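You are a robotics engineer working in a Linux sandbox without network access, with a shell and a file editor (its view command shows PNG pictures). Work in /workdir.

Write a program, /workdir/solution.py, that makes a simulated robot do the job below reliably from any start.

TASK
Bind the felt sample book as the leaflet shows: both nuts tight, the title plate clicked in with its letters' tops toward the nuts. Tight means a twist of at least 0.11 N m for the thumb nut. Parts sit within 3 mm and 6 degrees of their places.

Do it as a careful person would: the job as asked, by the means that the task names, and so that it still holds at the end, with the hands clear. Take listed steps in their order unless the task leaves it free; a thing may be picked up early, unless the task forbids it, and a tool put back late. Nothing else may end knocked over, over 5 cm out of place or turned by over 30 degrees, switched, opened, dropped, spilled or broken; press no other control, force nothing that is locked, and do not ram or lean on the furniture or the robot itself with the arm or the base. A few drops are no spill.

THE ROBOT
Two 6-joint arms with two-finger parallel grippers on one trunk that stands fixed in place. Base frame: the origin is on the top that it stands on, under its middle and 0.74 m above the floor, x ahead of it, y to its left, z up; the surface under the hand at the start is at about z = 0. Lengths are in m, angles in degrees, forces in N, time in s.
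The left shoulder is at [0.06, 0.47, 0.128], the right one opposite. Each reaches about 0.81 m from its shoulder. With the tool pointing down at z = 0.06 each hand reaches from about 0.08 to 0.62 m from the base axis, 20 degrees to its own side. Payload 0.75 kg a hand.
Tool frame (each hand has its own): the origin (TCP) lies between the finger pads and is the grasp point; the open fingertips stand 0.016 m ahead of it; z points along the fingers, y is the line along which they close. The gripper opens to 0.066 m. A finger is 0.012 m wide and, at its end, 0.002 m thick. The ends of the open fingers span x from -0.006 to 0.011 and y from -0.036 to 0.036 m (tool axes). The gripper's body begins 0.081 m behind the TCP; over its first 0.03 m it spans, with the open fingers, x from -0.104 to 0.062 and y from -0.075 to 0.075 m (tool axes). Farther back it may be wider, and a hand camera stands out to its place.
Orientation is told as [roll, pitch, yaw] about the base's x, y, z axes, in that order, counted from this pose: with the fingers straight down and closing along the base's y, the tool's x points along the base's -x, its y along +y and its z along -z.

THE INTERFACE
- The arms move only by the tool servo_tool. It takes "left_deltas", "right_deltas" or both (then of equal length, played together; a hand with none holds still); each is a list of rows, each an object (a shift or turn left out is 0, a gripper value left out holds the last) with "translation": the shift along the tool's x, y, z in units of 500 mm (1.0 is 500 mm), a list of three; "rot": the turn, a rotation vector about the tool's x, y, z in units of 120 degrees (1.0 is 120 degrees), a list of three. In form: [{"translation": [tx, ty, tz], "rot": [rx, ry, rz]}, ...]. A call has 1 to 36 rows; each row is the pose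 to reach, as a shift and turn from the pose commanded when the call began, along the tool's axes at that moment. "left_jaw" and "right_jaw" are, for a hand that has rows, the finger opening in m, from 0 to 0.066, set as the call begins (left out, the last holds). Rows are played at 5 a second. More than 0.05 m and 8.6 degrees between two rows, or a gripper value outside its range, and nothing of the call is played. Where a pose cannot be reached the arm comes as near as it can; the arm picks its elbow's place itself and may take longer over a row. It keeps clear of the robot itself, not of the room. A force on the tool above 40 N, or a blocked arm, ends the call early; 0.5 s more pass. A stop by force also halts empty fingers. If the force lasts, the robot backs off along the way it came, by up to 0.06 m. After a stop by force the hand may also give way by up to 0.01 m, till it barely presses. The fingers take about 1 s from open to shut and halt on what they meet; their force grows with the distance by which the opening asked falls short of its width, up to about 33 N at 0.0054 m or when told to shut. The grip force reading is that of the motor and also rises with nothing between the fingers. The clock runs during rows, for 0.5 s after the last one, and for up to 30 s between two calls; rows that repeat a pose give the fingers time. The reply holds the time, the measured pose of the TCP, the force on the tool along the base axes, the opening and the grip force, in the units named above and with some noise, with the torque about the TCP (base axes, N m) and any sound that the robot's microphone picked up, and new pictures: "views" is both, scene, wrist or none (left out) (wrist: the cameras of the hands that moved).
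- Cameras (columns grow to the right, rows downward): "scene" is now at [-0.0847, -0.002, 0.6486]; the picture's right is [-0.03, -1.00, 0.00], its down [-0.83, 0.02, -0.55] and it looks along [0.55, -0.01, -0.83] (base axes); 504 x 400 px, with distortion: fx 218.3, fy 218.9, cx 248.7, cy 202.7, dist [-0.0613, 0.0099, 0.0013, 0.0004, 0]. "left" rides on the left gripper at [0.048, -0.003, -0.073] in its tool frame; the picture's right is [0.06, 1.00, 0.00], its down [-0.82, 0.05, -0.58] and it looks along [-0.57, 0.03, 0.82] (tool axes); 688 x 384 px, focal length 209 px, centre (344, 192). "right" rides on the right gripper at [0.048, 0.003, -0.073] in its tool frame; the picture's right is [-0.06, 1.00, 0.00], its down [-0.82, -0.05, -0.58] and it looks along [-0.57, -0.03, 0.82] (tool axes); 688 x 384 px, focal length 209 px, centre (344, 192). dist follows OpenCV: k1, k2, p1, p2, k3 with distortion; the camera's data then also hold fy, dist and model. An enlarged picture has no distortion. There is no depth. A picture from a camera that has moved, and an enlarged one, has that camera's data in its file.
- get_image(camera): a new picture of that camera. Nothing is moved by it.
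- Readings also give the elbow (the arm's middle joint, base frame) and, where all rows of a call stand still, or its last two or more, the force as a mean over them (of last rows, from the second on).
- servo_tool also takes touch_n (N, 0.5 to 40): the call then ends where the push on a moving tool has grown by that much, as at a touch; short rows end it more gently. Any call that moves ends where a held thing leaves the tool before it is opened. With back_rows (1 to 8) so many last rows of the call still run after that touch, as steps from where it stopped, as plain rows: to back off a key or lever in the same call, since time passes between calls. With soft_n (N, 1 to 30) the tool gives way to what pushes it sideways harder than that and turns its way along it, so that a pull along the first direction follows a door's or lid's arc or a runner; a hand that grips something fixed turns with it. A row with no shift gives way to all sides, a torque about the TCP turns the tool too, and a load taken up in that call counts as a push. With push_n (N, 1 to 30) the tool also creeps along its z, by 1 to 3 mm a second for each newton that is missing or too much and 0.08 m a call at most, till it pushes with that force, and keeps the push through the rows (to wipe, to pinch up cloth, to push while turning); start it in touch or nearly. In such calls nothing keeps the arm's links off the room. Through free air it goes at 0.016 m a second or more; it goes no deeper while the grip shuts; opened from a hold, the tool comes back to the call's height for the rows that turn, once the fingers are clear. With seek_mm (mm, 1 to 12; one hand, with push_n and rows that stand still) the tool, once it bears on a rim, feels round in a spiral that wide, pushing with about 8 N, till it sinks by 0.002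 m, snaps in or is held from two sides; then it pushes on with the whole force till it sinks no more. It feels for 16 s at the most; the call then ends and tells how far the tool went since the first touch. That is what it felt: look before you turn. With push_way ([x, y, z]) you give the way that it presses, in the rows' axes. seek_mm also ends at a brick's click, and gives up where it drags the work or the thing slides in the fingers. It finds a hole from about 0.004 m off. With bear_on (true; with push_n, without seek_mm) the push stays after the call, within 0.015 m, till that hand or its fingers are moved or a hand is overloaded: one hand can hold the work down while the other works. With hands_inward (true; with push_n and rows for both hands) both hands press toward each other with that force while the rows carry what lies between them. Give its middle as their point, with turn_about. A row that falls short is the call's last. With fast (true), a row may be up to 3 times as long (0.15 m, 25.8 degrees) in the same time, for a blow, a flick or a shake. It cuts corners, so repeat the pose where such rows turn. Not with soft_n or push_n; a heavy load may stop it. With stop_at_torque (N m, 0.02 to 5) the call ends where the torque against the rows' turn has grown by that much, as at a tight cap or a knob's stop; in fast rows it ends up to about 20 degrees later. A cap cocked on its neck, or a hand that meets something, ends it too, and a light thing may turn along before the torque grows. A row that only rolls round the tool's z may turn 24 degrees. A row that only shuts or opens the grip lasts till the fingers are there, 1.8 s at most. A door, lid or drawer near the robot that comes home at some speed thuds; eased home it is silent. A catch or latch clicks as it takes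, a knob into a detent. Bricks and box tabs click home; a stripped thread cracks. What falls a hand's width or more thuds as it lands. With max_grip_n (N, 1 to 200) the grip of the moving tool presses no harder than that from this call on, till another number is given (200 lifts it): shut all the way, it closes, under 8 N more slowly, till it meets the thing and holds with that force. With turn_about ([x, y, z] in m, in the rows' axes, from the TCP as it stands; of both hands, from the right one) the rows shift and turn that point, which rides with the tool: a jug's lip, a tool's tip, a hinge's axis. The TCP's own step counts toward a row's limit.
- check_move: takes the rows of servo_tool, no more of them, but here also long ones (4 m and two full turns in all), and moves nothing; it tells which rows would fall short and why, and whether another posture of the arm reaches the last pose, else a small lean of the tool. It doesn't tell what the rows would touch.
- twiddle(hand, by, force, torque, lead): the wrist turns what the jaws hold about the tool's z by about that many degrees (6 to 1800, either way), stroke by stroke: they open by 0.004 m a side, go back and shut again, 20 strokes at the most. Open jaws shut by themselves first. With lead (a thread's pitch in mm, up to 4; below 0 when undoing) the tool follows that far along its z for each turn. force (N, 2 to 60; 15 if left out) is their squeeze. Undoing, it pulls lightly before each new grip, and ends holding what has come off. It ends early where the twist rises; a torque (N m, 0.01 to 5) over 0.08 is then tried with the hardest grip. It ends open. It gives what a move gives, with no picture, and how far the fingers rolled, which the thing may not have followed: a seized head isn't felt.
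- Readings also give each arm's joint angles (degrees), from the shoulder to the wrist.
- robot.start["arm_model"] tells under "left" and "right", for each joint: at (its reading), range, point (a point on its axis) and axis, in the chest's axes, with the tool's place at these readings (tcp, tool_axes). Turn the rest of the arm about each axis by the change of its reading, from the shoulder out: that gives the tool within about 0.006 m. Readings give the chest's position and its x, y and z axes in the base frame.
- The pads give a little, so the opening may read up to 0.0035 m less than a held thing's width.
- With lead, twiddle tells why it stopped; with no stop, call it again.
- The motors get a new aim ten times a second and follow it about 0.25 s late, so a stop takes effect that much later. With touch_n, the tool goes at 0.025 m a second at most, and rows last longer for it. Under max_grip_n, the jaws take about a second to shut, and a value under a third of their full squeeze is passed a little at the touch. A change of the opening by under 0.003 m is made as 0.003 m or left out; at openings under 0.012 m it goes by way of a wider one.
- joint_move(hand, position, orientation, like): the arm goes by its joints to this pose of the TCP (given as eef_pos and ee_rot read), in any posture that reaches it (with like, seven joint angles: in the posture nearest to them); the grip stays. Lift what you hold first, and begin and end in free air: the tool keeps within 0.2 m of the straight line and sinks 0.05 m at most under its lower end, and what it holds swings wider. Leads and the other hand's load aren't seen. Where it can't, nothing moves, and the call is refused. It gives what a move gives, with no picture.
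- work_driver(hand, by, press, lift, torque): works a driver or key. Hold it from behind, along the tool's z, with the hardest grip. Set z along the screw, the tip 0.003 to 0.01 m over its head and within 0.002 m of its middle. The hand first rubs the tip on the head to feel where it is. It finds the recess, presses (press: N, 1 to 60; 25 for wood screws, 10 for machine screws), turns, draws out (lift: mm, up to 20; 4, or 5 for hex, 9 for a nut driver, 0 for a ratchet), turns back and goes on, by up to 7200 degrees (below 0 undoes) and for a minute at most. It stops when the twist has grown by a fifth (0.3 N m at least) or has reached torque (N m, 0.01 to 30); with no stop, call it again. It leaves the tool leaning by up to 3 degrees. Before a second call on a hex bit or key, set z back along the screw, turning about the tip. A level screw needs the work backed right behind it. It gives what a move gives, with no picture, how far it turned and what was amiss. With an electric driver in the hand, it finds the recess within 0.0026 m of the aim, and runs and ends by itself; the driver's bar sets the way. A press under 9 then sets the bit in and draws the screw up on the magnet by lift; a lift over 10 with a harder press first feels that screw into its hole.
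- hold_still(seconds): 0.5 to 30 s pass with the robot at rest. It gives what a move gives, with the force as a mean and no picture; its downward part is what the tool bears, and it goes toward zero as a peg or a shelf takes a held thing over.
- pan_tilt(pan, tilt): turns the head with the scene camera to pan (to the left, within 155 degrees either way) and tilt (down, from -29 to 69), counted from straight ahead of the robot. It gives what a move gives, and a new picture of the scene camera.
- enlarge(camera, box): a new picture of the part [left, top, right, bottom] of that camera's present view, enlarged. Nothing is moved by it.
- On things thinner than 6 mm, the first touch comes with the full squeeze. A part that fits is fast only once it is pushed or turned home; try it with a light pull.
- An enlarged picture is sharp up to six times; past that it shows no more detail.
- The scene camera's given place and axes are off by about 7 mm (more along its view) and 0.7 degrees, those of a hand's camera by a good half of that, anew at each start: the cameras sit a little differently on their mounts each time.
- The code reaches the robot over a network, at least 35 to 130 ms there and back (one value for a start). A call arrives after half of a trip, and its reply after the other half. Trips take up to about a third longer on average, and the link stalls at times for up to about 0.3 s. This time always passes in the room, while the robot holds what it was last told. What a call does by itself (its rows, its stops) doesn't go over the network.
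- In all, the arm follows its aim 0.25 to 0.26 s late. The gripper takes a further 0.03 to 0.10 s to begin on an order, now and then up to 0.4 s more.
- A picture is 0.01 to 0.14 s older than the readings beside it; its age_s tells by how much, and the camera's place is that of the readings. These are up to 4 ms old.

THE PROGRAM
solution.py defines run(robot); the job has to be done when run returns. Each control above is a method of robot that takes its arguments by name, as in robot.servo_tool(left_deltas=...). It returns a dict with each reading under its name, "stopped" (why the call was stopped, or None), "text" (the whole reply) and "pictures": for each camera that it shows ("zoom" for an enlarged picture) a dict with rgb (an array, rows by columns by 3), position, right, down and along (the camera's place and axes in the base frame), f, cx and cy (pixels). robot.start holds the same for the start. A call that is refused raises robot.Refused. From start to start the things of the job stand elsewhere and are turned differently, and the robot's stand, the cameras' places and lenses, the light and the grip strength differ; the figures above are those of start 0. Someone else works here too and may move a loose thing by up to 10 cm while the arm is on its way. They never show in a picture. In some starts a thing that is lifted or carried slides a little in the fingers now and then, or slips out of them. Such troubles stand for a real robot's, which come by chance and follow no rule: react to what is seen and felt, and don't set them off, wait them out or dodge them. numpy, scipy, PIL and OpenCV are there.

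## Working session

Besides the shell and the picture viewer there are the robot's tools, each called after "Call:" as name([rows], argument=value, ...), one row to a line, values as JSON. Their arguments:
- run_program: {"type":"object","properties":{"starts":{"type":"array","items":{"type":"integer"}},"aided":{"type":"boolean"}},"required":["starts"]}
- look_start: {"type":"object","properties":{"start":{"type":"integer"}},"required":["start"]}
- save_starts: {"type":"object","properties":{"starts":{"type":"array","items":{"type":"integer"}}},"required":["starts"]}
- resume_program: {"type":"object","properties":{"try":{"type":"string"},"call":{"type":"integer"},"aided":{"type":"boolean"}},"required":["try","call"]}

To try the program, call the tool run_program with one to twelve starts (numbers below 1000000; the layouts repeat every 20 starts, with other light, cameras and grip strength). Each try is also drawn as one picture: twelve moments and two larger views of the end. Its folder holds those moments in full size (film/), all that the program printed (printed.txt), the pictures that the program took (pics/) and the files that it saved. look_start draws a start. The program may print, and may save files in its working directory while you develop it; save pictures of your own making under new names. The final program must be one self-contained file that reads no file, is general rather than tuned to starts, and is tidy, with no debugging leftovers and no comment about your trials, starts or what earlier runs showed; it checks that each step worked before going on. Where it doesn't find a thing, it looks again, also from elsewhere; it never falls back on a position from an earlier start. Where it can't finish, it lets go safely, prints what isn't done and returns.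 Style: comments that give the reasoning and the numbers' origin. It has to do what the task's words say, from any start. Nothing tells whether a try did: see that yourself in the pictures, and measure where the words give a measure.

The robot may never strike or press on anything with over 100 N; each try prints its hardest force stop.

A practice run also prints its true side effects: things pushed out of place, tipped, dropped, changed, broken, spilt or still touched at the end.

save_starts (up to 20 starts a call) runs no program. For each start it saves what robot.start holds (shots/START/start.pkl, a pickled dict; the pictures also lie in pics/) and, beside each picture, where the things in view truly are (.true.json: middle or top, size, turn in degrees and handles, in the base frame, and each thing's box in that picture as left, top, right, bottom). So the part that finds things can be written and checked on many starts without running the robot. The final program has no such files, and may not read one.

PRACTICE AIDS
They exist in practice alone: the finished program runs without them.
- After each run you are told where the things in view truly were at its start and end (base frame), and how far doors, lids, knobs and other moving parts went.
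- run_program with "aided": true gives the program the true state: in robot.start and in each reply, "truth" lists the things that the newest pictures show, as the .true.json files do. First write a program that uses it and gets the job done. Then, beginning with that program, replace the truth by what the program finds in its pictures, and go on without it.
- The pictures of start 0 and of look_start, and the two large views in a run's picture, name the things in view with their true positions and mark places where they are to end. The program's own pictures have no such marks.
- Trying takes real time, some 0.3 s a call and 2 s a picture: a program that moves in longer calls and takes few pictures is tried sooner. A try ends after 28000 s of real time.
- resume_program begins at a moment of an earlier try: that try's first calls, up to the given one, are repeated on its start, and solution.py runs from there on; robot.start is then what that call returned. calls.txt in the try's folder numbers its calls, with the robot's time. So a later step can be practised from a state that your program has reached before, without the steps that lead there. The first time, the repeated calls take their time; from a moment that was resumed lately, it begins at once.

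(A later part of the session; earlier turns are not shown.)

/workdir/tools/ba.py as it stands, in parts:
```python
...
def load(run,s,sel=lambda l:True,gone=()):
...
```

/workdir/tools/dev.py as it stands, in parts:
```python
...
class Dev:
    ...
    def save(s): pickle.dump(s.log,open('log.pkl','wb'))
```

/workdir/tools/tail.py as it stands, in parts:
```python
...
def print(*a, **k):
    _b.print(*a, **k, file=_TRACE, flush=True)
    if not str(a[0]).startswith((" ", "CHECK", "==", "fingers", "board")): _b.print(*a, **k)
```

View /tmp/m.png

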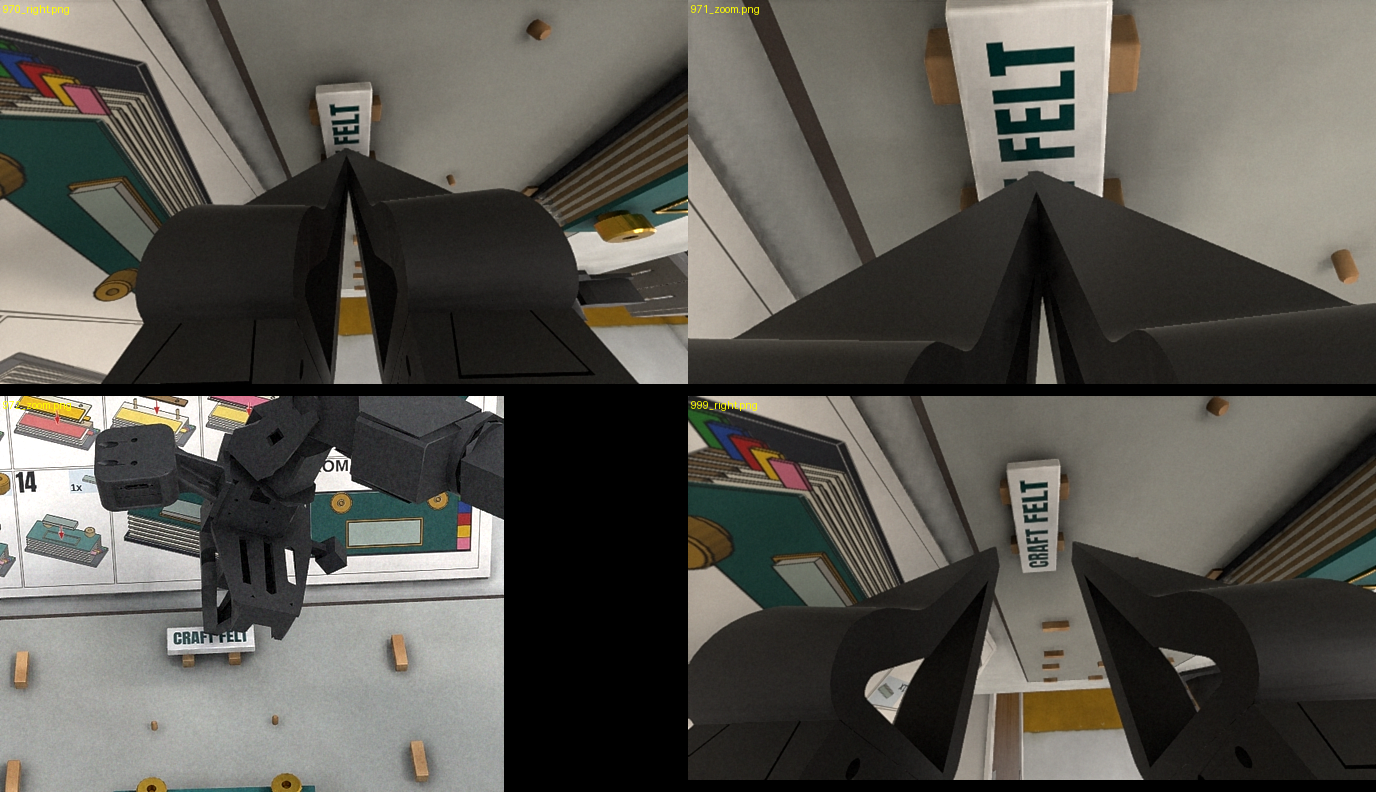

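```bash
cd /workdir && ls runs/*/log.pkl | wc -l; cat > /tmp/an.py <<'EOF'
import pickle, glob, numpy as np, sys
np.set_printoptions(suppress=True, precision=2, linewidth=220)
D = np.pi/180
class U(pickle.Unpickler):
    def find_class(s, m, n):
        try: return super().find_class(m, n)
        except Exception: return type(n, (), {})
seqs = []
for f in sorted(glob.glob('runs/0[4-6]*/log.pkl')):
    try: L = U(open(f, 'rb')).load()
    except Exception as e: continue
    log, M = L['log'], L.get('moves', [])
    run = []
    for m in M:
        side, q0, path, q1, trim, touching, lever, call = m
        if len(path) == 1 and not touching: 
            if run and call != run[-1][-1] + 1: run = []
            run.append(m)
            nxt = log[call] if call < len(log) else None
            if nxt and nxt[1].get(side + '_jaw') == 0: seqs.append((f, run)); run = []
        else: run = []
print(len(seqs), np.bincount([len(r) for f, r in seqs]))
for f, r in seqs:
    if len(r) >= int(sys.argv[1]):
        print(f, r[0][0], r[0][-1], r[0][1] / D)
        for side, q0, path, q1, trim, touching, lever, call in r:
            print('   ask', (path[0] - q0) / D, 'got', (q1 - q0) / D, 'dz %.1f' % (lever @ (q1 - q0) * 1e3), 'trim', trim[:, 1] / D, trim[:, 2] / D)
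EOF
python /tmp/an.py 9 | head -120
```

```text
152
1065 [  0 411 297 138  55  33  20  13  22   5  12   5  52   2]
runs/046_start19/log.pkl left 127 [ 18.31   4.91 122.87  14.73  49.17 -86.1 ]
   ask [ 0.    0.    1.71  1.25 -2.7  -0.99] got [-0.11 -0.02  1.18  1.2  -2.5  -1.25] dz -3.9 trim [0.01 0.02] [ 0.14 -0.12]
   ask [0.   0.34 0.   0.   0.52 0.  ] got [ 0.04  0.62  0.04 -0.21  0.45  0.36] dz -4.0 trim [0.01 0.02] [0.14 0.04]
   ask [ 0.   -0.25  0.    0.31  0.   -0.26] got [ 0.18 -0.01 -0.01  0.31 -0.05 -0.16] dz 0.3 trim [ 0.01 -0.06] [0.14 0.04]
   ask [ 0.   -0.27  0.   -0.34  0.    0.29] got [-0.06 -0.02 -0.   -0.47  0.02  0.33] dz -0.1 trim [ 0.08 -0.06] [0.14 0.04]
   ask [-0.53  0.    0.    1.4   0.   -1.47] got [-0.76 -0.03  0.09  1.41 -0.02 -1.4 ] dz 0.6 trim [ 0.16 -0.06] [0.14 0.04]
   ask [ 0.    0.    0.    0.47  0.   -0.69] got [ 0.06 -0.01  0.02  0.04  0.   -0.38] dz 0.0 trim [ 0.16 -0.06] [0.14 0.04]
   ask [ 0.    0.    0.    0.38  0.   -0.22] got [ 0.1  -0.02  0.02 -0.    0.01  0.  ] dz -0.0 trim [ 0.16 -0.06] [0.14 0.04]
   ask [0.   0.   0.   0.23 0.   0.  ] got [ 0.   -0.01  0.01  0.    0.    0.  ] dz -0.0 trim [ 0.16 -0.06] [0.14 0.04]
   ask [0.   0.   0.   0.23 0.   0.  ] got [-0.    0.01 -0.01  0.    0.02 -0.2 ] dz -0.0 trim [ 0.16 -0.06] [0.14 0.04]
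   ask [0.   0.   0.   0.24 0.   0.18] got [-0.01 -0.02  0.02  0.11  0.03  0.21] dz 0.1 trim [ 0.16 -0.06] [0.14 0.04]
   ask [0.   0.   0.   0.   0.   0.03] got [ 0.    0.01 -0.    0.05 -0.15 -0.02] dz 0.0 trim [ 0.16 -0.06] [0.14 0.04]
   ask [ 0.    0.    0.    0.    0.   -0.01] got [ 0.01 -0.02  0.06  0.01 -0.08 -0.  ] dz -0.1 trim [ 0.16 -0.06] [0.14 0.04]
runs/046_start19/log.pkl left 168 [ 33.85  29.24  84.57  11.2   59.49 -66.39]
   ask [ 0.    0.    1.74  0.   -2.6  -0.17] got [-0.11 -0.    1.12  0.02 -2.29 -0.49] dz -4.8 trim [ 0.16 -0.13] [ 0.11 -0.15]
   ask [ 0.    0.    0.61  0.24 -0.33  0.  ] got [ 0.01 -0.01  0.39  0.37 -0.22  0.07] dz -1.7 trim [ 0.16 -0.13] [0.11 0.03]
   ask [ 0.    0.    0.   -0.37  0.34  0.  ] got [-0.02  0.02 -0.03 -0.41  0.69  0.09] dz -0.5 trim [ 0.16 -0.13] [0.11 0.1 ]
   ask [ 0.    0.    0.    0.   -0.28  0.  ] got [-0.    0.01 -0.02 -0.07 -0.27  0.02] dz 0.1 trim [ 0.16 -0.13] [0.11 0.1 ]
   ask [ 0.    0.    0.    0.    0.   -0.03] got [ 0.01 -0.01  0.02 -0.02 -0.09  0.01] dz -0.0 trim [ 0.16 -0.13] [0.11 0.1 ]
   ask [ 0.    0.    0.    0.    0.   -0.04] got [-0.01 -0.01  0.04 -0.   -0.04 -0.01] dz -0.1 trim [ 0.16 -0.13] [0.11 0.1 ]
   ask [0.  0.  0.  0.2 0.  0. ] got [-0.01 -0.01  0.01  0.09  0.   -0.13] dz 0.1 trim [ 0.16 -0.13] [0.11 0.1 ]
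   ask [0.   0.   0.   0.   0.   0.03] got [-0.01  0.    0.    0.02 -0.   -0.06] dz -0.0 trim [ 0.16 -0.13] [0.11 0.1 ]
   ask [0.   0.   0.   0.   0.   0.07] got [-0.   -0.02  0.11 -0.   -0.08 -0.01] dz -0.3 trim [ 0.16 -0.13] [0.11 0.1 ]
   ask [0.  0.  0.  0.2 0.  0. ] got [ 0.01  0.    0.01  0.   -0.    0.  ] dz -0.1 trim [ 0.16 -0.13] [0.11 0.1 ]
   ask [0.   0.   0.   0.21 0.   0.  ] got [-0.   -0.01 -0.    0.    0.01  0.  ] dz 0.1 trim [ 0.16 -0.13] [0.11 0.1 ]
   ask [0.   0.   0.   0.19 0.   0.  ] got [-0.   -0.01 -0.    0.    0.01  0.  ] dz 0.1 trim [ 0.16 -0.13] [0.11 0.1 ]
runs/046_start19/log.pkl right 238 [ 20.63 -10.71 142.04  17.11  46.14  87.08]
   ask [ 0.    1.19  0.   -0.51 -1.44  0.  ] got [ 0.14  1.38 -0.1   0.56 -1.61  0.42] dz -5.0 trim [-0.15  0.71] [-0.2   0.22]
   ask [ 0.   0.   0.  -1.2  0.  -0.5] got [-0.07 -0.02 -0.03 -0.01 -0.    0.62] dz 0.2 trim [-0.15  0.66] [-0.2   0.22]
   ask [ 0.    0.    0.   -1.11  0.24 -0.93] got [ 0.17 -0.05 -0.1  -0.19  0.11 -0.32] dz 0.5 trim [-0.15  0.66] [-0.2   0.22]
   ask [ 0.    0.    0.   -1.31  0.29 -1.09] got [ 0.09  0.03 -0.05 -0.65  0.07 -1.12] dz -0.2 trim [-0.15  0.66] [-0.2   0.22]
   ask [ 0.    0.    0.   -0.87  0.28 -0.27] got [-0.22 -0.04 -0.05 -0.    0.02  0.29] dz 0.4 trim [-0.15  0.66] [-0.2   0.22]
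   ask [ 0.    0.    0.   -0.65  0.48 -0.22] got [ 0.06 -0.01  0.04  0.09  0.26  0.01] dz -0.1 trim [-0.15  0.66] [-0.2   0.22]
   ask [ 0.    0.    0.   -0.78  0.   -0.33] got [ 0.01 -0.   -0.02  0.01  0.   -0.  ] dz 0.1 trim [-0.15  0.66] [-0.2   0.22]
   ask [ 0.33  0.    0.   -1.28  0.   -0.95] got [ 0.58 -0.02  0.   -0.31  0.02 -0.2 ] dz -0.1 trim [-0.15  0.66] [-0.2   0.22]
   ask [ 0.    0.    0.   -1.27  0.   -1.18] got [ 0.02 -0.02 -0.03 -0.44  0.02 -0.86] dz 0.0 trim [-0.15  0.66] [-0.2   0.22]
   ask [ 0.    0.    0.   -0.96  0.   -0.48] got [-0.02  0.    0.    0.06 -0.03  0.28] dz 0.0 trim [-0.15  0.66] [-0.2   0.22]
   ask [ 0.    0.    0.   -0.97  0.   -0.71] got [-0.01 -0.01 -0.02 -0.    0.01  0.  ] dz 0.1 trim [-0.15  0.66] [-0.2   0.22]
   ask [ 0.    0.    0.   -0.98  0.   -0.72] got [-0.09 -0.01 -0.02  0.    0.01 -0.  ] dz 0.1 trim [-0.15  0.66] [-0.2   0.22]
runs/046_start19/log.pkl right 449 [ 38.06  15.27 107.16  13.1   51.1   66.08]
   ask [ 0.    1.2   0.    0.   -0.62  0.  ] got [-0.    0.95 -0.03  0.07 -0.87  0.05] dz -6.4 trim [-0.15  0.36] [-0.2  0.9]
   ask [ 0.    0.    0.48  0.   -0.39  0.  ] got [ 0.02 -0.02  0.77 -0.08 -0.63  0.08] dz -3.4 trim [-0.15  0.43] [-0.2  0.9]
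   ask [ 0.    0.   -0.21  0.    0.    0.  ] got [-0.06  0.03 -0.74 -0.19  0.28 -0.04] dz 3.1 trim [-0.15  0.43] [-0.2   0.81]
   ask [0.   0.   0.41 0.29 0.   0.17] got [-0.11 -0.04  0.69  0.81  0.06  0.72] dz -2.6 trim [-0.15  0.43] [-0.2   0.81]
   ask [ 0.    0.    0.    0.   -0.51  0.  ] got [ 0.   -0.   -0.3  -0.08 -0.37 -0.11] dz 1.5 trim [-0.15  0.43] [-0.2   0.73]
   ask [ 0.    0.    0.   -0.26  0.45 -0.21] got [ 0.05 -0.03 -0.5  -0.24  1.09 -0.4 ] dz 2.1 trim [-0.15  0.43] [-0.2   0.73]
   ask [ 0.    0.    0.66  0.   -0.95  0.  ] got [ 0.    0.02  0.3   0.09 -0.45  0.21] dz -1.4 trim [-0.15  0.43] [-0.2   0.73]
   ask [ 0.    0.    0.35  0.   -0.5   0.  ] got [-0.01 -0.04  0.14  0.14 -0.07  0.3 ] dz -0.3 trim [-0.15  0.43] [-0.2   0.83]
   ask [ 0.    0.    0.   -0.44  0.   -0.5 ] got [ 0.02 -0.02 -0.01 -0.09 -0.21 -0.34] dz 0.2 trim [-0.15  0.43] [-0.2   0.89]
   ask [ 0.53  0.    0.   -1.6   0.   -1.46] got [ 0.3  -0.    0.01 -1.14  0.01 -0.96] dz -0.6 trim [-0.15  0.43] [-0.2   0.89]
   ask [ 0.    0.    0.    0.    0.   -0.08] got [ 0.   -0.01  0.01 -0.   -0.02 -0.  ] dz 0.0 trim [-0.15  0.43] [-0.2   0.89]
   ask [ 0.    0.    0.    0.    0.   -0.08] got [ 0.02 -0.01 -0.01 -0.04  0.   -0.03] dz 0.1 trim [-0.15  0.43] [-0.2   0.89]
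runs/046_start19/log.pkl right 496 [ 55.2   46.67  52.2    0.5   80.94 -34.2 ]
   ask [ 0.    0.    2.13  0.   -1.67  0.  ] got [ 0.01 -0.07  1.84 -0.01 -1.92  0.  ] dz -8.8 trim [-0.15  0.12] [-0.2  0.9]
   ask [0.   0.   0.45 0.   0.   0.  ] got [ 0.    0.   -0.17  0.03  0.56 -0.  ] dz 0.8 trim [-0.15  0.12] [-0.2  0.9]
   ask [ 0.    0.    0.6   0.   -0.51  0.  ] got [-0.01 -0.04  0.32  0.01 -0.32  0.01] dz -1.3 trim [-0.15  0.12] [-0.2  0.9]
   ask [ 0.    0.    0.35  0.   -0.26  0.  ] got [-0.03  0.01  0.16  0.17 -0.27  0.08] dz -0.9 trim [-0.15  0.12] [-0.2  0.9]
   ask [0.   0.   0.   0.   0.24 0.  ] got [-0.04 -0.   -0.65 -0.06  0.72  0.01] dz 3.4 trim [-0.15  0.12] [-0.2  0.9]
   ask [ 0.    0.    0.83  0.   -0.69  0.  ] got [-0.   -0.05  0.25  0.03 -0.39  0.01] dz -0.8 trim [-0.15  0.12] [-0.2  0.9]
   ask [ 0.    0.    0.68  0.   -0.4   0.  ] got [ 0.02 -0.01 -0.85 -0.06  0.59 -0.02] dz 4.5 trim [-0.15  0.12] [-0.2  0.9]
   ask [ 0.    0.    1.54  0.   -0.97  0.  ] got [ 0.01 -0.02  0.63 -0.07 -0.67 -0.01] dz -3.0 trim [-0.15  0.12] [-0.2  0.9]
   ask [ 0.    0.    0.95  0.18 -0.36  0.  ] got [ 0.01  0.06 -0.03  0.32  0.15  0.03] dz -0.4 trim [-0.15  0.12] [-0.2  0.9]
   ask [ 0.    0.    0.88  0.   -0.42  0.  ] got [-0.02 -0.05  0.41 -0.28 -0.17 -0.01] dz -1.6 trim [-0.15  0.12] [-0.2  0.9]
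   ask [ 0.    0.    0.57  0.18 -0.34  0.  ] got [ 0.01 -0.02  0.3   0.23 -0.09  0.01] dz -1.3 trim [-0.15  0.12] [-0.2  0.9]
   ask [ 0.    0.    0.33  0.   -0.31  0.  ] got [ 0.01 -0.03 -0.25 -0.01  0.13 -0.  ] dz 1.6 trim [-0.15  0.12] [-0.2  0.9]
runs/046_start19/log.pkl left 745 [44.85 45.75 54.47  0.31 63.77 -4.59]
   ask [ 0.    0.    3.22 -1.14 -3.86  0.49] got [-0.02  0.    3.32 -0.61 -4.07  0.59] dz -16.2 trim [-0.15  0.35] [0.07 0.38]
   ask [ 0.    0.    0.   -0.58  0.    0.  ] got [ 0.01 -0.02 -0.62 -0.31  0.5   0.09] dz 3.5 trim [-0.15  0.35] [0.07 0.36]
   ask [ 0.    0.    0.58 -0.31 -0.5   0.  ] got [-0.    0.    0.28 -0.   -0.18  0.  ] dz -1.6 trim [-0.15  0.35] [0.07 0.36]
   ask [ 0.    0.    0.3  -0.31 -0.32  0.  ] got [ 0.01 -0.    0.07 -0.   -0.11 -0.29] dz -0.3 trim [-0.15  0.35] [0.07 0.45]
   ask [ 0.    0.    0.   -0.31  0.29  0.21] got [-0.    0.03 -0.18  0.1   0.53 -0.08] dz 0.2 trim [-0.15  0.35] [0.07 0.51]
   ask [ 0.    0.    0.35 -0.4  -0.68  0.31] got [-0.01 -0.02  0.7  -0.1  -0.98  0.37] dz -3.0 trim [-0.15  0.35] [0.07 0.51]
   ask [ 0.    0.   -0.23 -0.29  0.    0.  ] got [-0.03 -0.02 -1.06  0.03  0.72 -0.07] dz 6.0 trim [-0.15  0.35] [0.07 0.41]
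   ask [ 0.    0.    0.78 -0.22 -0.49  0.  ] got [ 0.01  0.    0.34 -0.   -0.16  0.01] dz -1.9 trim [-0.15  0.35] [-0.18  0.41]
   ask [ 0.    0.    0.46 -0.25 -0.35  0.  ] got [ 0.03 -0.01  0.15 -0.   -0.08 -0.03] dz -0.8 trim [-0.15  0.35] [-0.18  0.54]
   ask [ 0.    0.    0.23 -0.33  0.    0.  ] got [-0.    0.01 -0.07 -0.11  0.04  0.12] dz 0.3 trim [-0.15  0.35] [-0.18  0.63]
   ask [ 0.    0.    0.37 -0.22 -0.29  0.  ] got [ 0.   -0.02  0.94 -0.01 -0.65  0.  ] dz -4.9 trim [-0.15  0.35] [-0.18  0.73]
   ask [ 0.    0.   -0.43 -0.22  0.    0.  ] got [ 0.02  0.01 -0.98 -0.29  0.33  0.09] dz 5.6 trim [-0.15  0.35] [-0.18  0.56]
runs/046_start42/log.pkl left 191 [ 34.04  30.05  81.7    9.11  63.45 -62.63]
   ask [ 0.11  0.45  0.84  0.17 -1.56 -0.49] got [-0.1   0.56  0.99  0.28 -1.65 -0.72] dz -9.3 trim [0.05 0.1 ] [ 0.2 -0.2]
   ask [ 0.    0.    1.41  0.66 -2.18 -0.58] got [-0.01 -0.06  1.21  0.5  -2.04 -0.36] dz -4.7 trim [0.05 0.07] [ 0.2 -0.2]
   ask [ 0.    0.    0.36  0.25 -0.39 -0.33] got [ 0.02 -0.02  0.21  0.19 -0.08 -0.1 ] dz -0.8 trim [0.05 0.07] [ 0.2  -0.14]
   ask [ 0.    0.    0.    0.    0.   -0.19] got [ 0.   -0.03  0.02  0.02 -0.17 -0.3 ] dz 0.2 trim [0.05 0.07] [ 0.2 -0.1]
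   ask [ 0.    0.    0.   -0.18  0.    0.2 ] got [ 0.02  0.02 -0.05 -0.31  0.16  0.19] dz -0.1 trim [0.05 0.07] [ 0.2 -0.1]
   ask [0.   0.   0.   0.   0.   0.12] got [ 0.01 -0.02 -0.01  0.    0.01  0.01] dz 0.2 trim [0.05 0.07] [ 0.2 -0.1]
   ask [0.   0.   0.   0.   0.   0.11] got [ 0.01  0.03 -0.05  0.01 -0.02  0.01] dz 0.0 trim [0.05 0.07] [ 0.2 -0.1]
   ask [0.   0.   0.   0.   0.   0.11] got [-0.    0.02 -0.03  0.03  0.02 -0.01] dz 0.0 trim [0.05 0.07] [ 0.2 -0.1]
   ask [0.  0.  0.  0.  0.  0.1] got [-0.   -0.01 -0.    0.    0.01  0.  ] dz 0.1 trim [0.05 0.07] [ 0.2 -0.1]
   ask [ 0.    0.    0.24  0.   -0.28  0.  ] got [-0.02 -0.06  0.39  0.03 -0.29  0.01] dz -1.3 trim [0.05 0.07] [ 0.2 -0.1]
runs/046_start70/log.pkl right 264 [44.77 21.09 98.21  8.26 52.99 52.82]
   ask [ 0.    0.    1.86  0.47 -2.83  0.41] got [ 0.02 -0.03  1.7   0.35 -2.78  0.38] dz -6.8 trim [ 0.08 -0.1 ] [-0.08 -0.13]
   ask [0.   0.   0.   0.   0.26 0.  ] got [ 0.01 -0.03  0.04 -0.    0.46  0.  ] dz -0.2 trim [ 0.08 -0.1 ] [-0.08 -0.09]
   ask [ 0.    0.    0.    0.   -0.24  0.  ] got [-0.01  0.01 -0.01 -0.   -0.    0.  ] dz 0.0 trim [ 0.08 -0.1 ] [-0.08 -0.09]
   ask [ 0.    0.    0.    0.   -0.22  0.  ] got [ 0.   -0.01  0.06  0.2  -0.52  0.21] dz 0.1 trim [ 0.08 -0.1 ] [-0.08 -0.09]
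   ask [ 0.    0.    0.   -0.22  0.18 -0.27] got [-0.   -0.01 -0.   -0.    0.01 -0.  ] dz 0.1 trim [ 0.08 -0.1 ] [-0.08 -0.09]
   ask [ 0.    0.    0.   -0.23  0.19 -0.28] got [-0.01 -0.   -0.01 -0.    0.04  0.  ] dz 0.0 trim [ 0.08 -0.1 ] [-0.08 -0.09]
   ask [ 0.    0.    0.   -0.21  0.17 -0.26] got [ 0.01 -0.01  0.01  0.    0.   -0.  ] dz -0.0 trim [ 0.08 -0.1 ] [-0.08 -0.09]
   ask [ 0.    0.    0.   -0.24  0.   -0.27] got [ 0.    0.01 -0.01 -0.41  0.01 -0.72] dz -0.2 trim [ 0.08 -0.1 ] [-0.08 -0.09]
   ask [0.   0.   0.   0.   0.   0.35] got [-0.    0.    0.    0.12  0.    0.53] dz 0.0 trim [ 0.08 -0.1 ] [-0.08 -0.09]
   ask [ 0.    0.    0.    0.    0.   -0.11] got [ 0.01 -0.01  0.01  0.    0.   -0.  ] dz -0.0 trim [ 0.08 -0.1 ] [-0.08 -0.09]
   ask [ 0.    0.    0.    0.    0.   -0.12] got [-0.01 -0.03  0.05  0.01 -0.1  -0.24] dz -0.0 trim [ 0.08 -0.1 ] [-0.08 -0.09]
   ask [0.   0.   0.   0.   0.   0.13] got [ 0.01  0.01  0.01  0.   -0.   -0.  ] dz -0.1 trim [ 0.08 -0.1 ] [-0.08 -0.09]
runs/049_start105/log.pkl right 336 [43.98 47.95 50.49  0.87 79.6  -1.89]
   ask [ 0.    0.    1.28  0.   -1.54  0.  ] got [ 0.03  0.06  0.68 -0.05 -1.25 -0.01] dz -4.1 trim [ 0.15 -0.13] [-0.2  -0.12]
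   ask [ 0.    0.    0.52  0.   -0.24  0.  ] got [ 0.01  0.    1.07  0.01 -0.74  0.  ] dz -5.6 trim [ 0.15 -0.13] [-0.2   0.06]
   ask [ 0.    0.   -0.58  0.    0.52  0.  ] got [-0.   -0.02 -0.98 -0.    0.79 -0.  ] dz 5.3 trim [ 0.15 -0.13] [-0.2  -0.11]
   ask [ 0.    0.    0.45  0.   -0.31  0.  ] got [-0.01 -0.02  1.12  0.   -0.78  0.01] dz -5.6 trim [ 0.15 -0.13] [-0.2  -0.11]
   ask [ 0.    0.   -0.64  0.    0.45  0.  ] got [-0.   -0.01 -1.17 -0.01  0.72 -0.01] dz 6.2 trim [ 0.15 -0.13] [-0.2 -0.2]
   ask [ 0.    0.    0.57  0.   -0.32  0.  ] got [-0.   -0.04  0.47  0.   -0.28  0.  ] dz -2.1 trim [ 0.15 -0.13] [-0.2 -0.2]
   ask [ 0.    0.    0.    0.    0.   -0.14] got [-0.   -0.   -0.06 -0.05  0.05 -0.3 ] dz 0.3 trim [ 0.15 -0.13] [-0.2  -0.17]
   ask [0.  0.  0.2 0.  0.  0. ] got [-0.   -0.01 -0.48  0.05  0.52  0.  ] dz 2.6 trim [ 0.15 -0.13] [-0.2  -0.17]
   ask [ 0.    0.    0.72  0.   -0.67  0.  ] got [ 0.02 -0.    0.29  0.01 -0.3  -0.01] dz -1.5 trim [ 0.15 -0.13] [-0.2   0.03]
   ask [ 0.    0.    0.43  0.   -0.38  0.  ] got [-0.01  0.03  0.43  0.   -0.28  0.01] dz -2.5 trim [ 0.15 -0.13] [-0.2   0.16]
runs/049_start106/log.pkl right 512 [60.99 39.34 60.41 -5.19 81.67 -3.71]
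   ask [ 0.    0.    1.3   0.22 -1.51  0.  ] got [-0.01 -0.01  1.11  0.13 -1.46 -0.  ] dz -5.7 trim [ 0.07 -0.15] [0.04 0.23]
   ask [0.   0.   0.21 0.   0.   0.  ] got [-0.   -0.03  0.55  0.01 -0.07 -0.  ] dz -2.5 trim [ 0.07 -0.15] [0.04 0.29]
   ask [ 0.    0.   -0.29  0.    0.    0.  ] got [ 0.02  0.   -0.44  0.04  0.06 -0.  ] dz 2.2 trim [ 0.07 -0.15] [0.04 0.18]
   ask [0.   0.   0.   0.   0.   0.05] got [ 0.01 -0.    0.   -0.01 -0.07  0.05] dz -0.0 trim [ 0.07 -0.15] [-0.    0.18]
   ask [ 0.    0.    0.    0.    0.   -0.03] got [ 0.   -0.01 -0.   -0.    0.01  0.  ] dz 0.1 trim [ 0.07 -0.15] [-0.    0.18]Traceback (most recent call last):
  File "/tmp/an.py", line 25, in <module>
    print(f, r[0][0], r[0][-1], r[0][1] / D)
    ~~~~~^^^^^^^^^^^^^^^^^^^^^^^^^^^^^^^^^^^
BrokenPipeError: [Errno 32] Broken pipe
```

```bash
cd /workdir && cat > /tmp/an2.py <<'EOF'
import pickle, glob, numpy as np, sys
np.set_printoptions(suppress=True, precision=2, linewidth=220)
D = np.pi/180
class U(pickle.Unpickler):
    def find_class(s, m, n):
        try: return super().find_class(m, n)
        except Exception: return type(n, (), {})
rows = []
for i, f in enumerate(sorted(glob.glob('runs/0[56]*/log.pkl') + glob.glob('runs/04[6-9]*/log.pkl'))):
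    try: L = U(open(f, 'rb')).load()
    except Exception as e: continue
    for side, q0, path, q1, trim, touching, lever, call in L.get('moves', []):
        if len(path) == 1 and not touching:
            rows.append(np.r_[i, side == 'right', q0 / D, (path[0] - q0) / D, (q1 - q0) / D, trim[0] / D, trim[1] / D, lever, call])
R = np.array(rows); np.save('/tmp/nudges.npy', R); print(R.shape)
q, ask, got, t0, t1, lever = (R[:, 2 + 6 * k:8 + 6 * k] for k in range(6))
for j in range(6):
    for sgn, t in ((-1, t0), (1, t1)):
        m = (ask[:, j] * sgn > 0.15) & (got[:, j] * sgn > 0.08)
        over = (got - ask)[m, j] * sgn
        sat = t[m, j] < t[m, j].min() + 0.005
        print(j, sgn, m.sum(), 'stuck %.2f' % (1 - m.sum() / (ask[:, j] * sgn > 0.15).sum()), 'over', np.percentile(over, [5, 25, 50, 75, 95]), 'needed', np.percentile(t[m, j] - over, [2, 10, 50, 90, 98]), 'sat %.2f' % sat.mean(), 'over|sat', np.percentile(over[sat], [25, 50, 75]))
    m = ask[:, j] == 0
    print('   idle drift', np.percentile(got[m, j], [1, 5, 25, 50, 75, 95, 99]))
for j in (1, 2):
  for lo, hi in ((40, 56), (56, 70), (70, 90), (90, 115), (115, 160)):
    s = (q[:, 2] > lo) & (q[:, 2] <= hi); out = []
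    for sgn, t in ((-1, t0), (1, t1)):
        m = s & (ask[:, j] * sgn > 0.15) & (got[:, j] * sgn > 0.08)
        out.append((m.sum(), np.percentile(t[m, j] - (got - ask)[m, j] * sgn, [10, 50, 90])))
    m = s & (ask[:, j] == 0)
    print(j, lo, hi, 'lever %.2f' % lever[s, j].mean(), out, 'idle', np.percentile(got[m, j], [1, 5, 50, 95, 99]))
EOF
python /tmp/an2.py
```

```text
(13140, 39)
0 -1 263 stuck 0.19 over [-0.17 -0.08 -0.03  0.05  0.13] needed [-0.27 -0.17 -0.05  0.09  0.16] sat 0.03 over|sat [-0.12 -0.03  0.16]
0 1 215 stuck 0.08 over [-0.31 -0.14 -0.04  0.06  0.22] needed [-0.25 -0.16  0.01  0.25  0.41] sat 0.07 over|sat [-0.15 -0.08 -0.03]
   idle drift [-0.1  -0.04 -0.01  0.    0.01  0.05  0.13]
1 -1 469 stuck 0.33 over [-0.31 -0.12 -0.03  0.11  0.43] needed [-0.71 -0.32  0.08  0.34  0.62] sat 0.12 over|sat [0.07 0.3  0.46]
1 1 2488 stuck 0.12 over [-0.24 -0.08  0.01  0.11  0.27] needed [-0.39 -0.24 -0.02  0.35  0.9 ] sat 0.09 over|sat [-0.08  0.01  0.14]
   idle drift [-0.07 -0.04 -0.02 -0.01  0.    0.03  0.05]
2 -1 265 stuck 0.09 over [-0.34 -0.09  0.1   0.31  0.69] needed [-1.17 -0.6  -0.1   0.51  0.87] sat 0.22 over|sat [0.05 0.28 0.53]
2 1 1914 stuck 0.06 over [-0.45 -0.19 -0.04  0.13  0.41] needed [-0.67 -0.36  0.05  0.59  1.18] sat 0.15 over|sat [-0.13  0.04  0.24]
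   idle drift [-0.36 -0.13 -0.03 -0.    0.02  0.14  0.38]
3 -1 1360 stuck 0.25 over [-0.28 -0.07  0.03  0.13  0.28] needed [-0.34 -0.24 -0.04  0.21  0.88] sat 0.03 over|sat [-0.12 -0.02  0.13]
3 1 1999 stuck 0.32 over [-0.28 -0.09  0.    0.1   0.23] needed [-0.22 -0.1   0.09  0.31  1.02] sat 0.00 over|sat [0.03 0.09 0.2 ]
   idle drift [-0.3  -0.17 -0.02  0.    0.02  0.14  0.26]
4 -1 3623 stuck 0.11 over [-0.31 -0.12  0.02  0.15  0.35] needed [-0.44 -0.25  0.05  0.36  0.56] sat 0.04 over|sat [-0.12  0.    0.17]
4 1 1502 stuck 0.27 over [-0.21 -0.05  0.07  0.21  0.39] needed [-0.54 -0.35 -0.06  0.21  0.44] sat 0.08 over|sat [-0.07  0.07  0.23]
   idle drift [-0.49 -0.3  -0.04  0.    0.03  0.26  0.43]
5 -1 1964 stuck 0.19 over [-0.27 -0.08  0.05  0.18  0.36] needed [-0.45 -0.28 -0.03  0.26  0.45] sat 0.05 over|sat [-0.07  0.07  0.22]
5 1 1957 stuck 0.32 over [-0.32 -0.09  0.04  0.16  0.34] needed [-0.42 -0.27 -0.01  0.3   0.76] sat 0.05 over|sat [-0.08  0.01  0.14]
   idle drift [-0.4  -0.2  -0.02  0.    0.03  0.2   0.41]
1 40 56 lever -0.58 [(np.int64(103), array([-0.31,  0.08,  0.41])), (np.int64(115), array([-0.39, -0.08,  0.23]))] idle [-0.09 -0.05 -0.01  0.03  0.05]
1 56 70 lever -0.55 [(np.int64(145), array([-0.44,  0.1 ,  0.38])), (np.int64(462), array([-0.27, -0.03,  0.35]))] idle [-0.06 -0.04 -0.01  0.02  0.04]
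1 70 90 lever -0.52 [(np.int64(180), array([-0.23,  0.08,  0.26])), (np.int64(1170), array([-0.25, -0.05,  0.4 ]))] idle [-0.06 -0.04 -0.01  0.02  0.04]
1 90 115 lever -0.45 [(np.int64(18), array([-0.3 ,  0.01,  0.21])), (np.int64(228), array([-0.17,  0.02,  0.41]))] idle [-0.07 -0.05 -0.01  0.03  0.05]
1 115 160 lever -0.32 [(np.int64(23), array([-0.17,  0.1 ,  0.34])), (np.int64(512), array([-0.16,  0.05,  0.31]))] idle [-0.07 -0.04 -0.    0.04  0.07]
2 40 56 lever -0.32 [(np.int64(79), array([-0.61,  0.05,  0.72])), (np.int64(301), array([-0.54,  0.12,  1.03]))] idle [-0.73 -0.41 -0.    0.46  0.69]
2 56 70 lever -0.32 [(np.int64(74), array([-0.86, -0.26,  0.42])), (np.int64(358), array([-0.43, -0.  ,  0.59]))] idle [-0.36 -0.15 -0.    0.2   0.38]
2 70 90 lever -0.32 [(np.int64(90), array([-0.43, -0.11,  0.23])), (np.int64(865), array([-0.35,  0.01,  0.38]))] idle [-0.27 -0.11 -0.    0.1   0.28]
2 90 115 lever -0.29 [(np.int64(22), array([-0.36, -0.05,  0.16])), (np.int64(343), array([-0.2 ,  0.12,  0.96]))] idle [-0.23 -0.1  -0.01  0.05  0.14]Traceback (most recent call last):
  File "/tmp/an2.py", line 30, in <module>
    out.append((m.sum(), np.percentile(t[m, j] - (got - ask)[m, j] * sgn, [10, 50, 90])))
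                         ~~~~~~~~~~~~~^^^^^^^^^^^^^^^^^^^^^^^^^^^^^^^^^^^^^^^^^^^^^^^^^
    return _quantile_unchecked(
        a, q, axis, out, overwrite_input, method, keepdims, weights)
    return _ureduce(a,
                    func=_quantile_ureduce_func,
    ...<5 lines>...
                    overwrite_input=overwrite_input,
                    method=method)
    r = func(a, **kwargs)
    result = _quantile(arr,
                       quantiles=q,
    ...<2 lines>...
                       out=out,
                       weights=wgt)
    slices_having_nans = np.isnan(arr[-1, ...])
                                  ~~~^^^^^^^^^
IndexError: index -1 is out of bounds for axis 0 with size 0
```

```bash
cd /workdir && cat runs/057_start211/printed.txt; grep -n "STOPPED" runs/046_start19/trace.txt runs/046_start19/printed.txt runs/049_start105/trace.txt runs/049_start106/trace.txt | cut -c1-200; cat > /tmp/an3.py <<'EOF'
import pickle, glob, numpy as np, sys
np.set_printoptions(suppress=True, precision=2, linewidth=220)
D = np.pi/180
class U(pickle.Unpickler):
    def find_class(s, m, n):
        try: return super().find_class(m, n)
        except Exception: return type(n, (), {})
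res = {0: [], 1: []}
for i, f in enumerate(sorted(glob.glob('runs/0[56]*/log.pkl') + glob.glob('runs/04[6-9]*/log.pkl'))):
    try: L = U(open(f, 'rb')).load()
    except Exception as e: continue
    log = L['log']
    if not log or log[0] is None or len(log) < 600: continue
    for side in ('left', 'right'):
        stops = [k for k, c in enumerate(log) if c and c[2].get('stopped') and side + '_deltas' in c[1]]
        M = [m for m in L['moves'] if m[0] == side]
        def bias(ms):
            t = np.array([m[4] for m in ms]) / D
            return np.median((t[:, 1] - t[:, 0]) / 2, axis=0)
        if stops:
            a = [m for m in M if m[-1] < stops[0]][-60:]; b = [m for m in M if m[-1] > stops[-1]][20:]
            if len(a) > 10 and len(b) > 10:
                print(f[5:-8], side, stops, bias(a), '->', bias(b)); res[1].append(bias(b))
        else: res[0].append(bias(M[len(M) // 2:]))
for k in res: print(k, len(res[k]), np.mean(res[k], 0), np.std(res[k], 0))
EOF
python /tmp/an3.py
```

```text
pink leaf: stopped in row 14 (left hand): the held thing left the tool; the commanded pose is now the measured one
pink leaf: stopped in row 5 (left hand): the held thing left the tool; the commanded pose is now the measured one
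title plate: the fingers missed it
The book is bound.
runs/046_start19/printed.txt:52:  STOPPED 82 servo_tool stopped in row 16 (right hand): the held thing left the tool; the commanded pose is now the measured one
runs/046_start19/printed.txt:167:  STOPPED 284 servo_tool stopped in row 3 (left hand): the held thing left the tool; the commanded pose is now the measured one
runs/049_start106/trace.txt:283:  STOPPED 533 servo_tool stopped in row 3 (right hand): the held thing left the tool; the commanded pose is now the measured one
runs/049_start106/trace.txt:381:  STOPPED 675 servo_tool stopped in row 7 (right hand): the force on the tool passed its limit at 45 N (the readings are from after the stop); the commanded pose is now
runs/049_start106/trace.txt:387:  STOPPED 684 servo_tool stopped in row 7 (right hand): the force on the tool passed its limit at 50 N (the readings are from after the stop); the commanded pose is now
runs/049_start106/trace.txt:393:  STOPPED 693 servo_tool stopped in row 6 (right hand): the force on the tool passed its limit at 50 N (the readings are from after the stop); the commanded pose is now
runs/049_start106/trace.txt:399:  STOPPED 702 servo_tool stopped in row 7 (right hand): the force on the tool passed its limit at 46 N (the readings are from after the stop); the commanded pose is now
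runs/049_start106/trace.txt:405:  STOPPED 711 servo_tool stopped in row 7 (right hand): the force on the tool passed its limit at 50 N (the readings are from after the stop); the commanded pose is now
runs/049_start106/trace.txt:411:  STOPPED 720 servo_tool stopped in row 7 (right hand): the force on the tool passed its limit at 45 N (the readings are from after the stop); the commanded pose is now
runs/049_start106/trace.txt:417:  STOPPED 729 servo_tool stopped in row 7 (right hand): the force on the tool passed its limit at 48 N (the readings are from after the stop); the commanded pose is now
runs/049_start106/trace.txt:423:  STOPPED 738 servo_tool stopped in row 7 (right hand): the force on the tool passed its limit at 48 N (the readings are from after the stop); the commanded pose is now
runs/049_start106/trace.txt:429:  STOPPED 747 servo_tool stopped in row 7 (right hand): the force on the tool passed its limit at 48 N (the readings are from after the stop); the commanded pose is now
046_start18 left [580] [ 0.03 -0.11  0.04  0.14  0.02 -0.01] -> [-0.02  0.39  0.35  0.11 -0.03 -0.03]
046_start19 left [283] [ 0.21 -0.14 -0.12  0.21  0.06  0.11] -> [ 0.08  0.53  0.18 -0.11  0.14  0.02]
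046_start19 right [81] [-0.03 -0.    0.11  0.   -0.08  0.01] -> [ 0.14  0.28  0.53 -0.03 -0.25  0.03]
049_start110 left [139] [-0.03 -0.01  0.08  0.02 -0.07 -0.07] -> [ 0.11  0.33  0.14 -0.07  0.05  0.05]
049_start111 left [338] [-0.03  0.05 -0.01  0.04 -0.04  0.03] -> [-0.05  0.31  0.16  0.24  0.02 -0.19]
049_start112 left [636] [ 0.09 -0.24 -0.26  0.06  0.07 -0.15] -> [-0.02  0.4   0.27  0.14 -0.02 -0.17]
049_start112 right [3628] [ 0.04 -0.19 -0.07  0.02  0.09 -0.16] -> [-0.13  0.49  0.06  0.24  0.01  0.25]
050_start133 left [143] [-0.   -0.11  0.04  0.07 -0.13 -0.04] -> [ 0.03  0.53  0.13 -0.18  0.17  0.1 ]
050_start140 right [311] [ 0.05  0.06  0.03  0.13 -0.07  0.06] -> [-0.13  0.46  0.36  0.14 -0.28  0.17]
051_start121 left [81] [ 0.01  0.05 -0.08  0.01  0.12 -0.01] -> [ 0.01  0.52  0.16 -0.19  0.19  0.17]
051_start133 left [1068] [ 0.04  0.06 -0.14  0.13  0.01 -0.03] -> [ 0.04  0.49  0.28 -0.05  0.1   0.01]
052_start121 right [381] [ 0.02 -0.05  0.09  0.05 -0.04 -0.01] -> [ 0.06  0.45  0.24 -0.16  0.08 -0.12]
052_start133 right [1271] [ 0.1  -0.1  -0.02  0.13  0.12 -0.03] -> [-0.03  0.52  0.22  0.03 -0.07 -0.01]
052_start136 right [551] [ 0.04 -0.28  0.09  0.15 -0.08  0.16] -> [ 0.02  0.48  0.33  0.05 -0.15 -0.07]
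055_start146 right [610] [ 0.02  0.1  -0.25  0.07  0.11 -0.1 ] -> [-0.15  0.28  0.55  0.24 -0.1   0.26]
056_start201 right [630] [-0.08 -0.01 -0.05  0.16 -0.06  0.12] -> [-0.04  0.36  0.18  0.13 -0.01  0.09]
062_start224 left [339] [-0.   -0.08  0.03  0.06  0.04  0.07] -> [ 0.02  0.46  0.3  -0.13  0.03 -0.  ]
0 110 [ 0.03 -0.07  0.01  0.06 -0.03 -0.  ] [0.06 0.08 0.13 0.05 0.1  0.08]
1 17 [-0.    0.43  0.26  0.02 -0.01  0.03] [0.08 0.08 0.13 0.15 0.13 0.13]grep: runs/046_start19/trace.txt: No such file or directory
```

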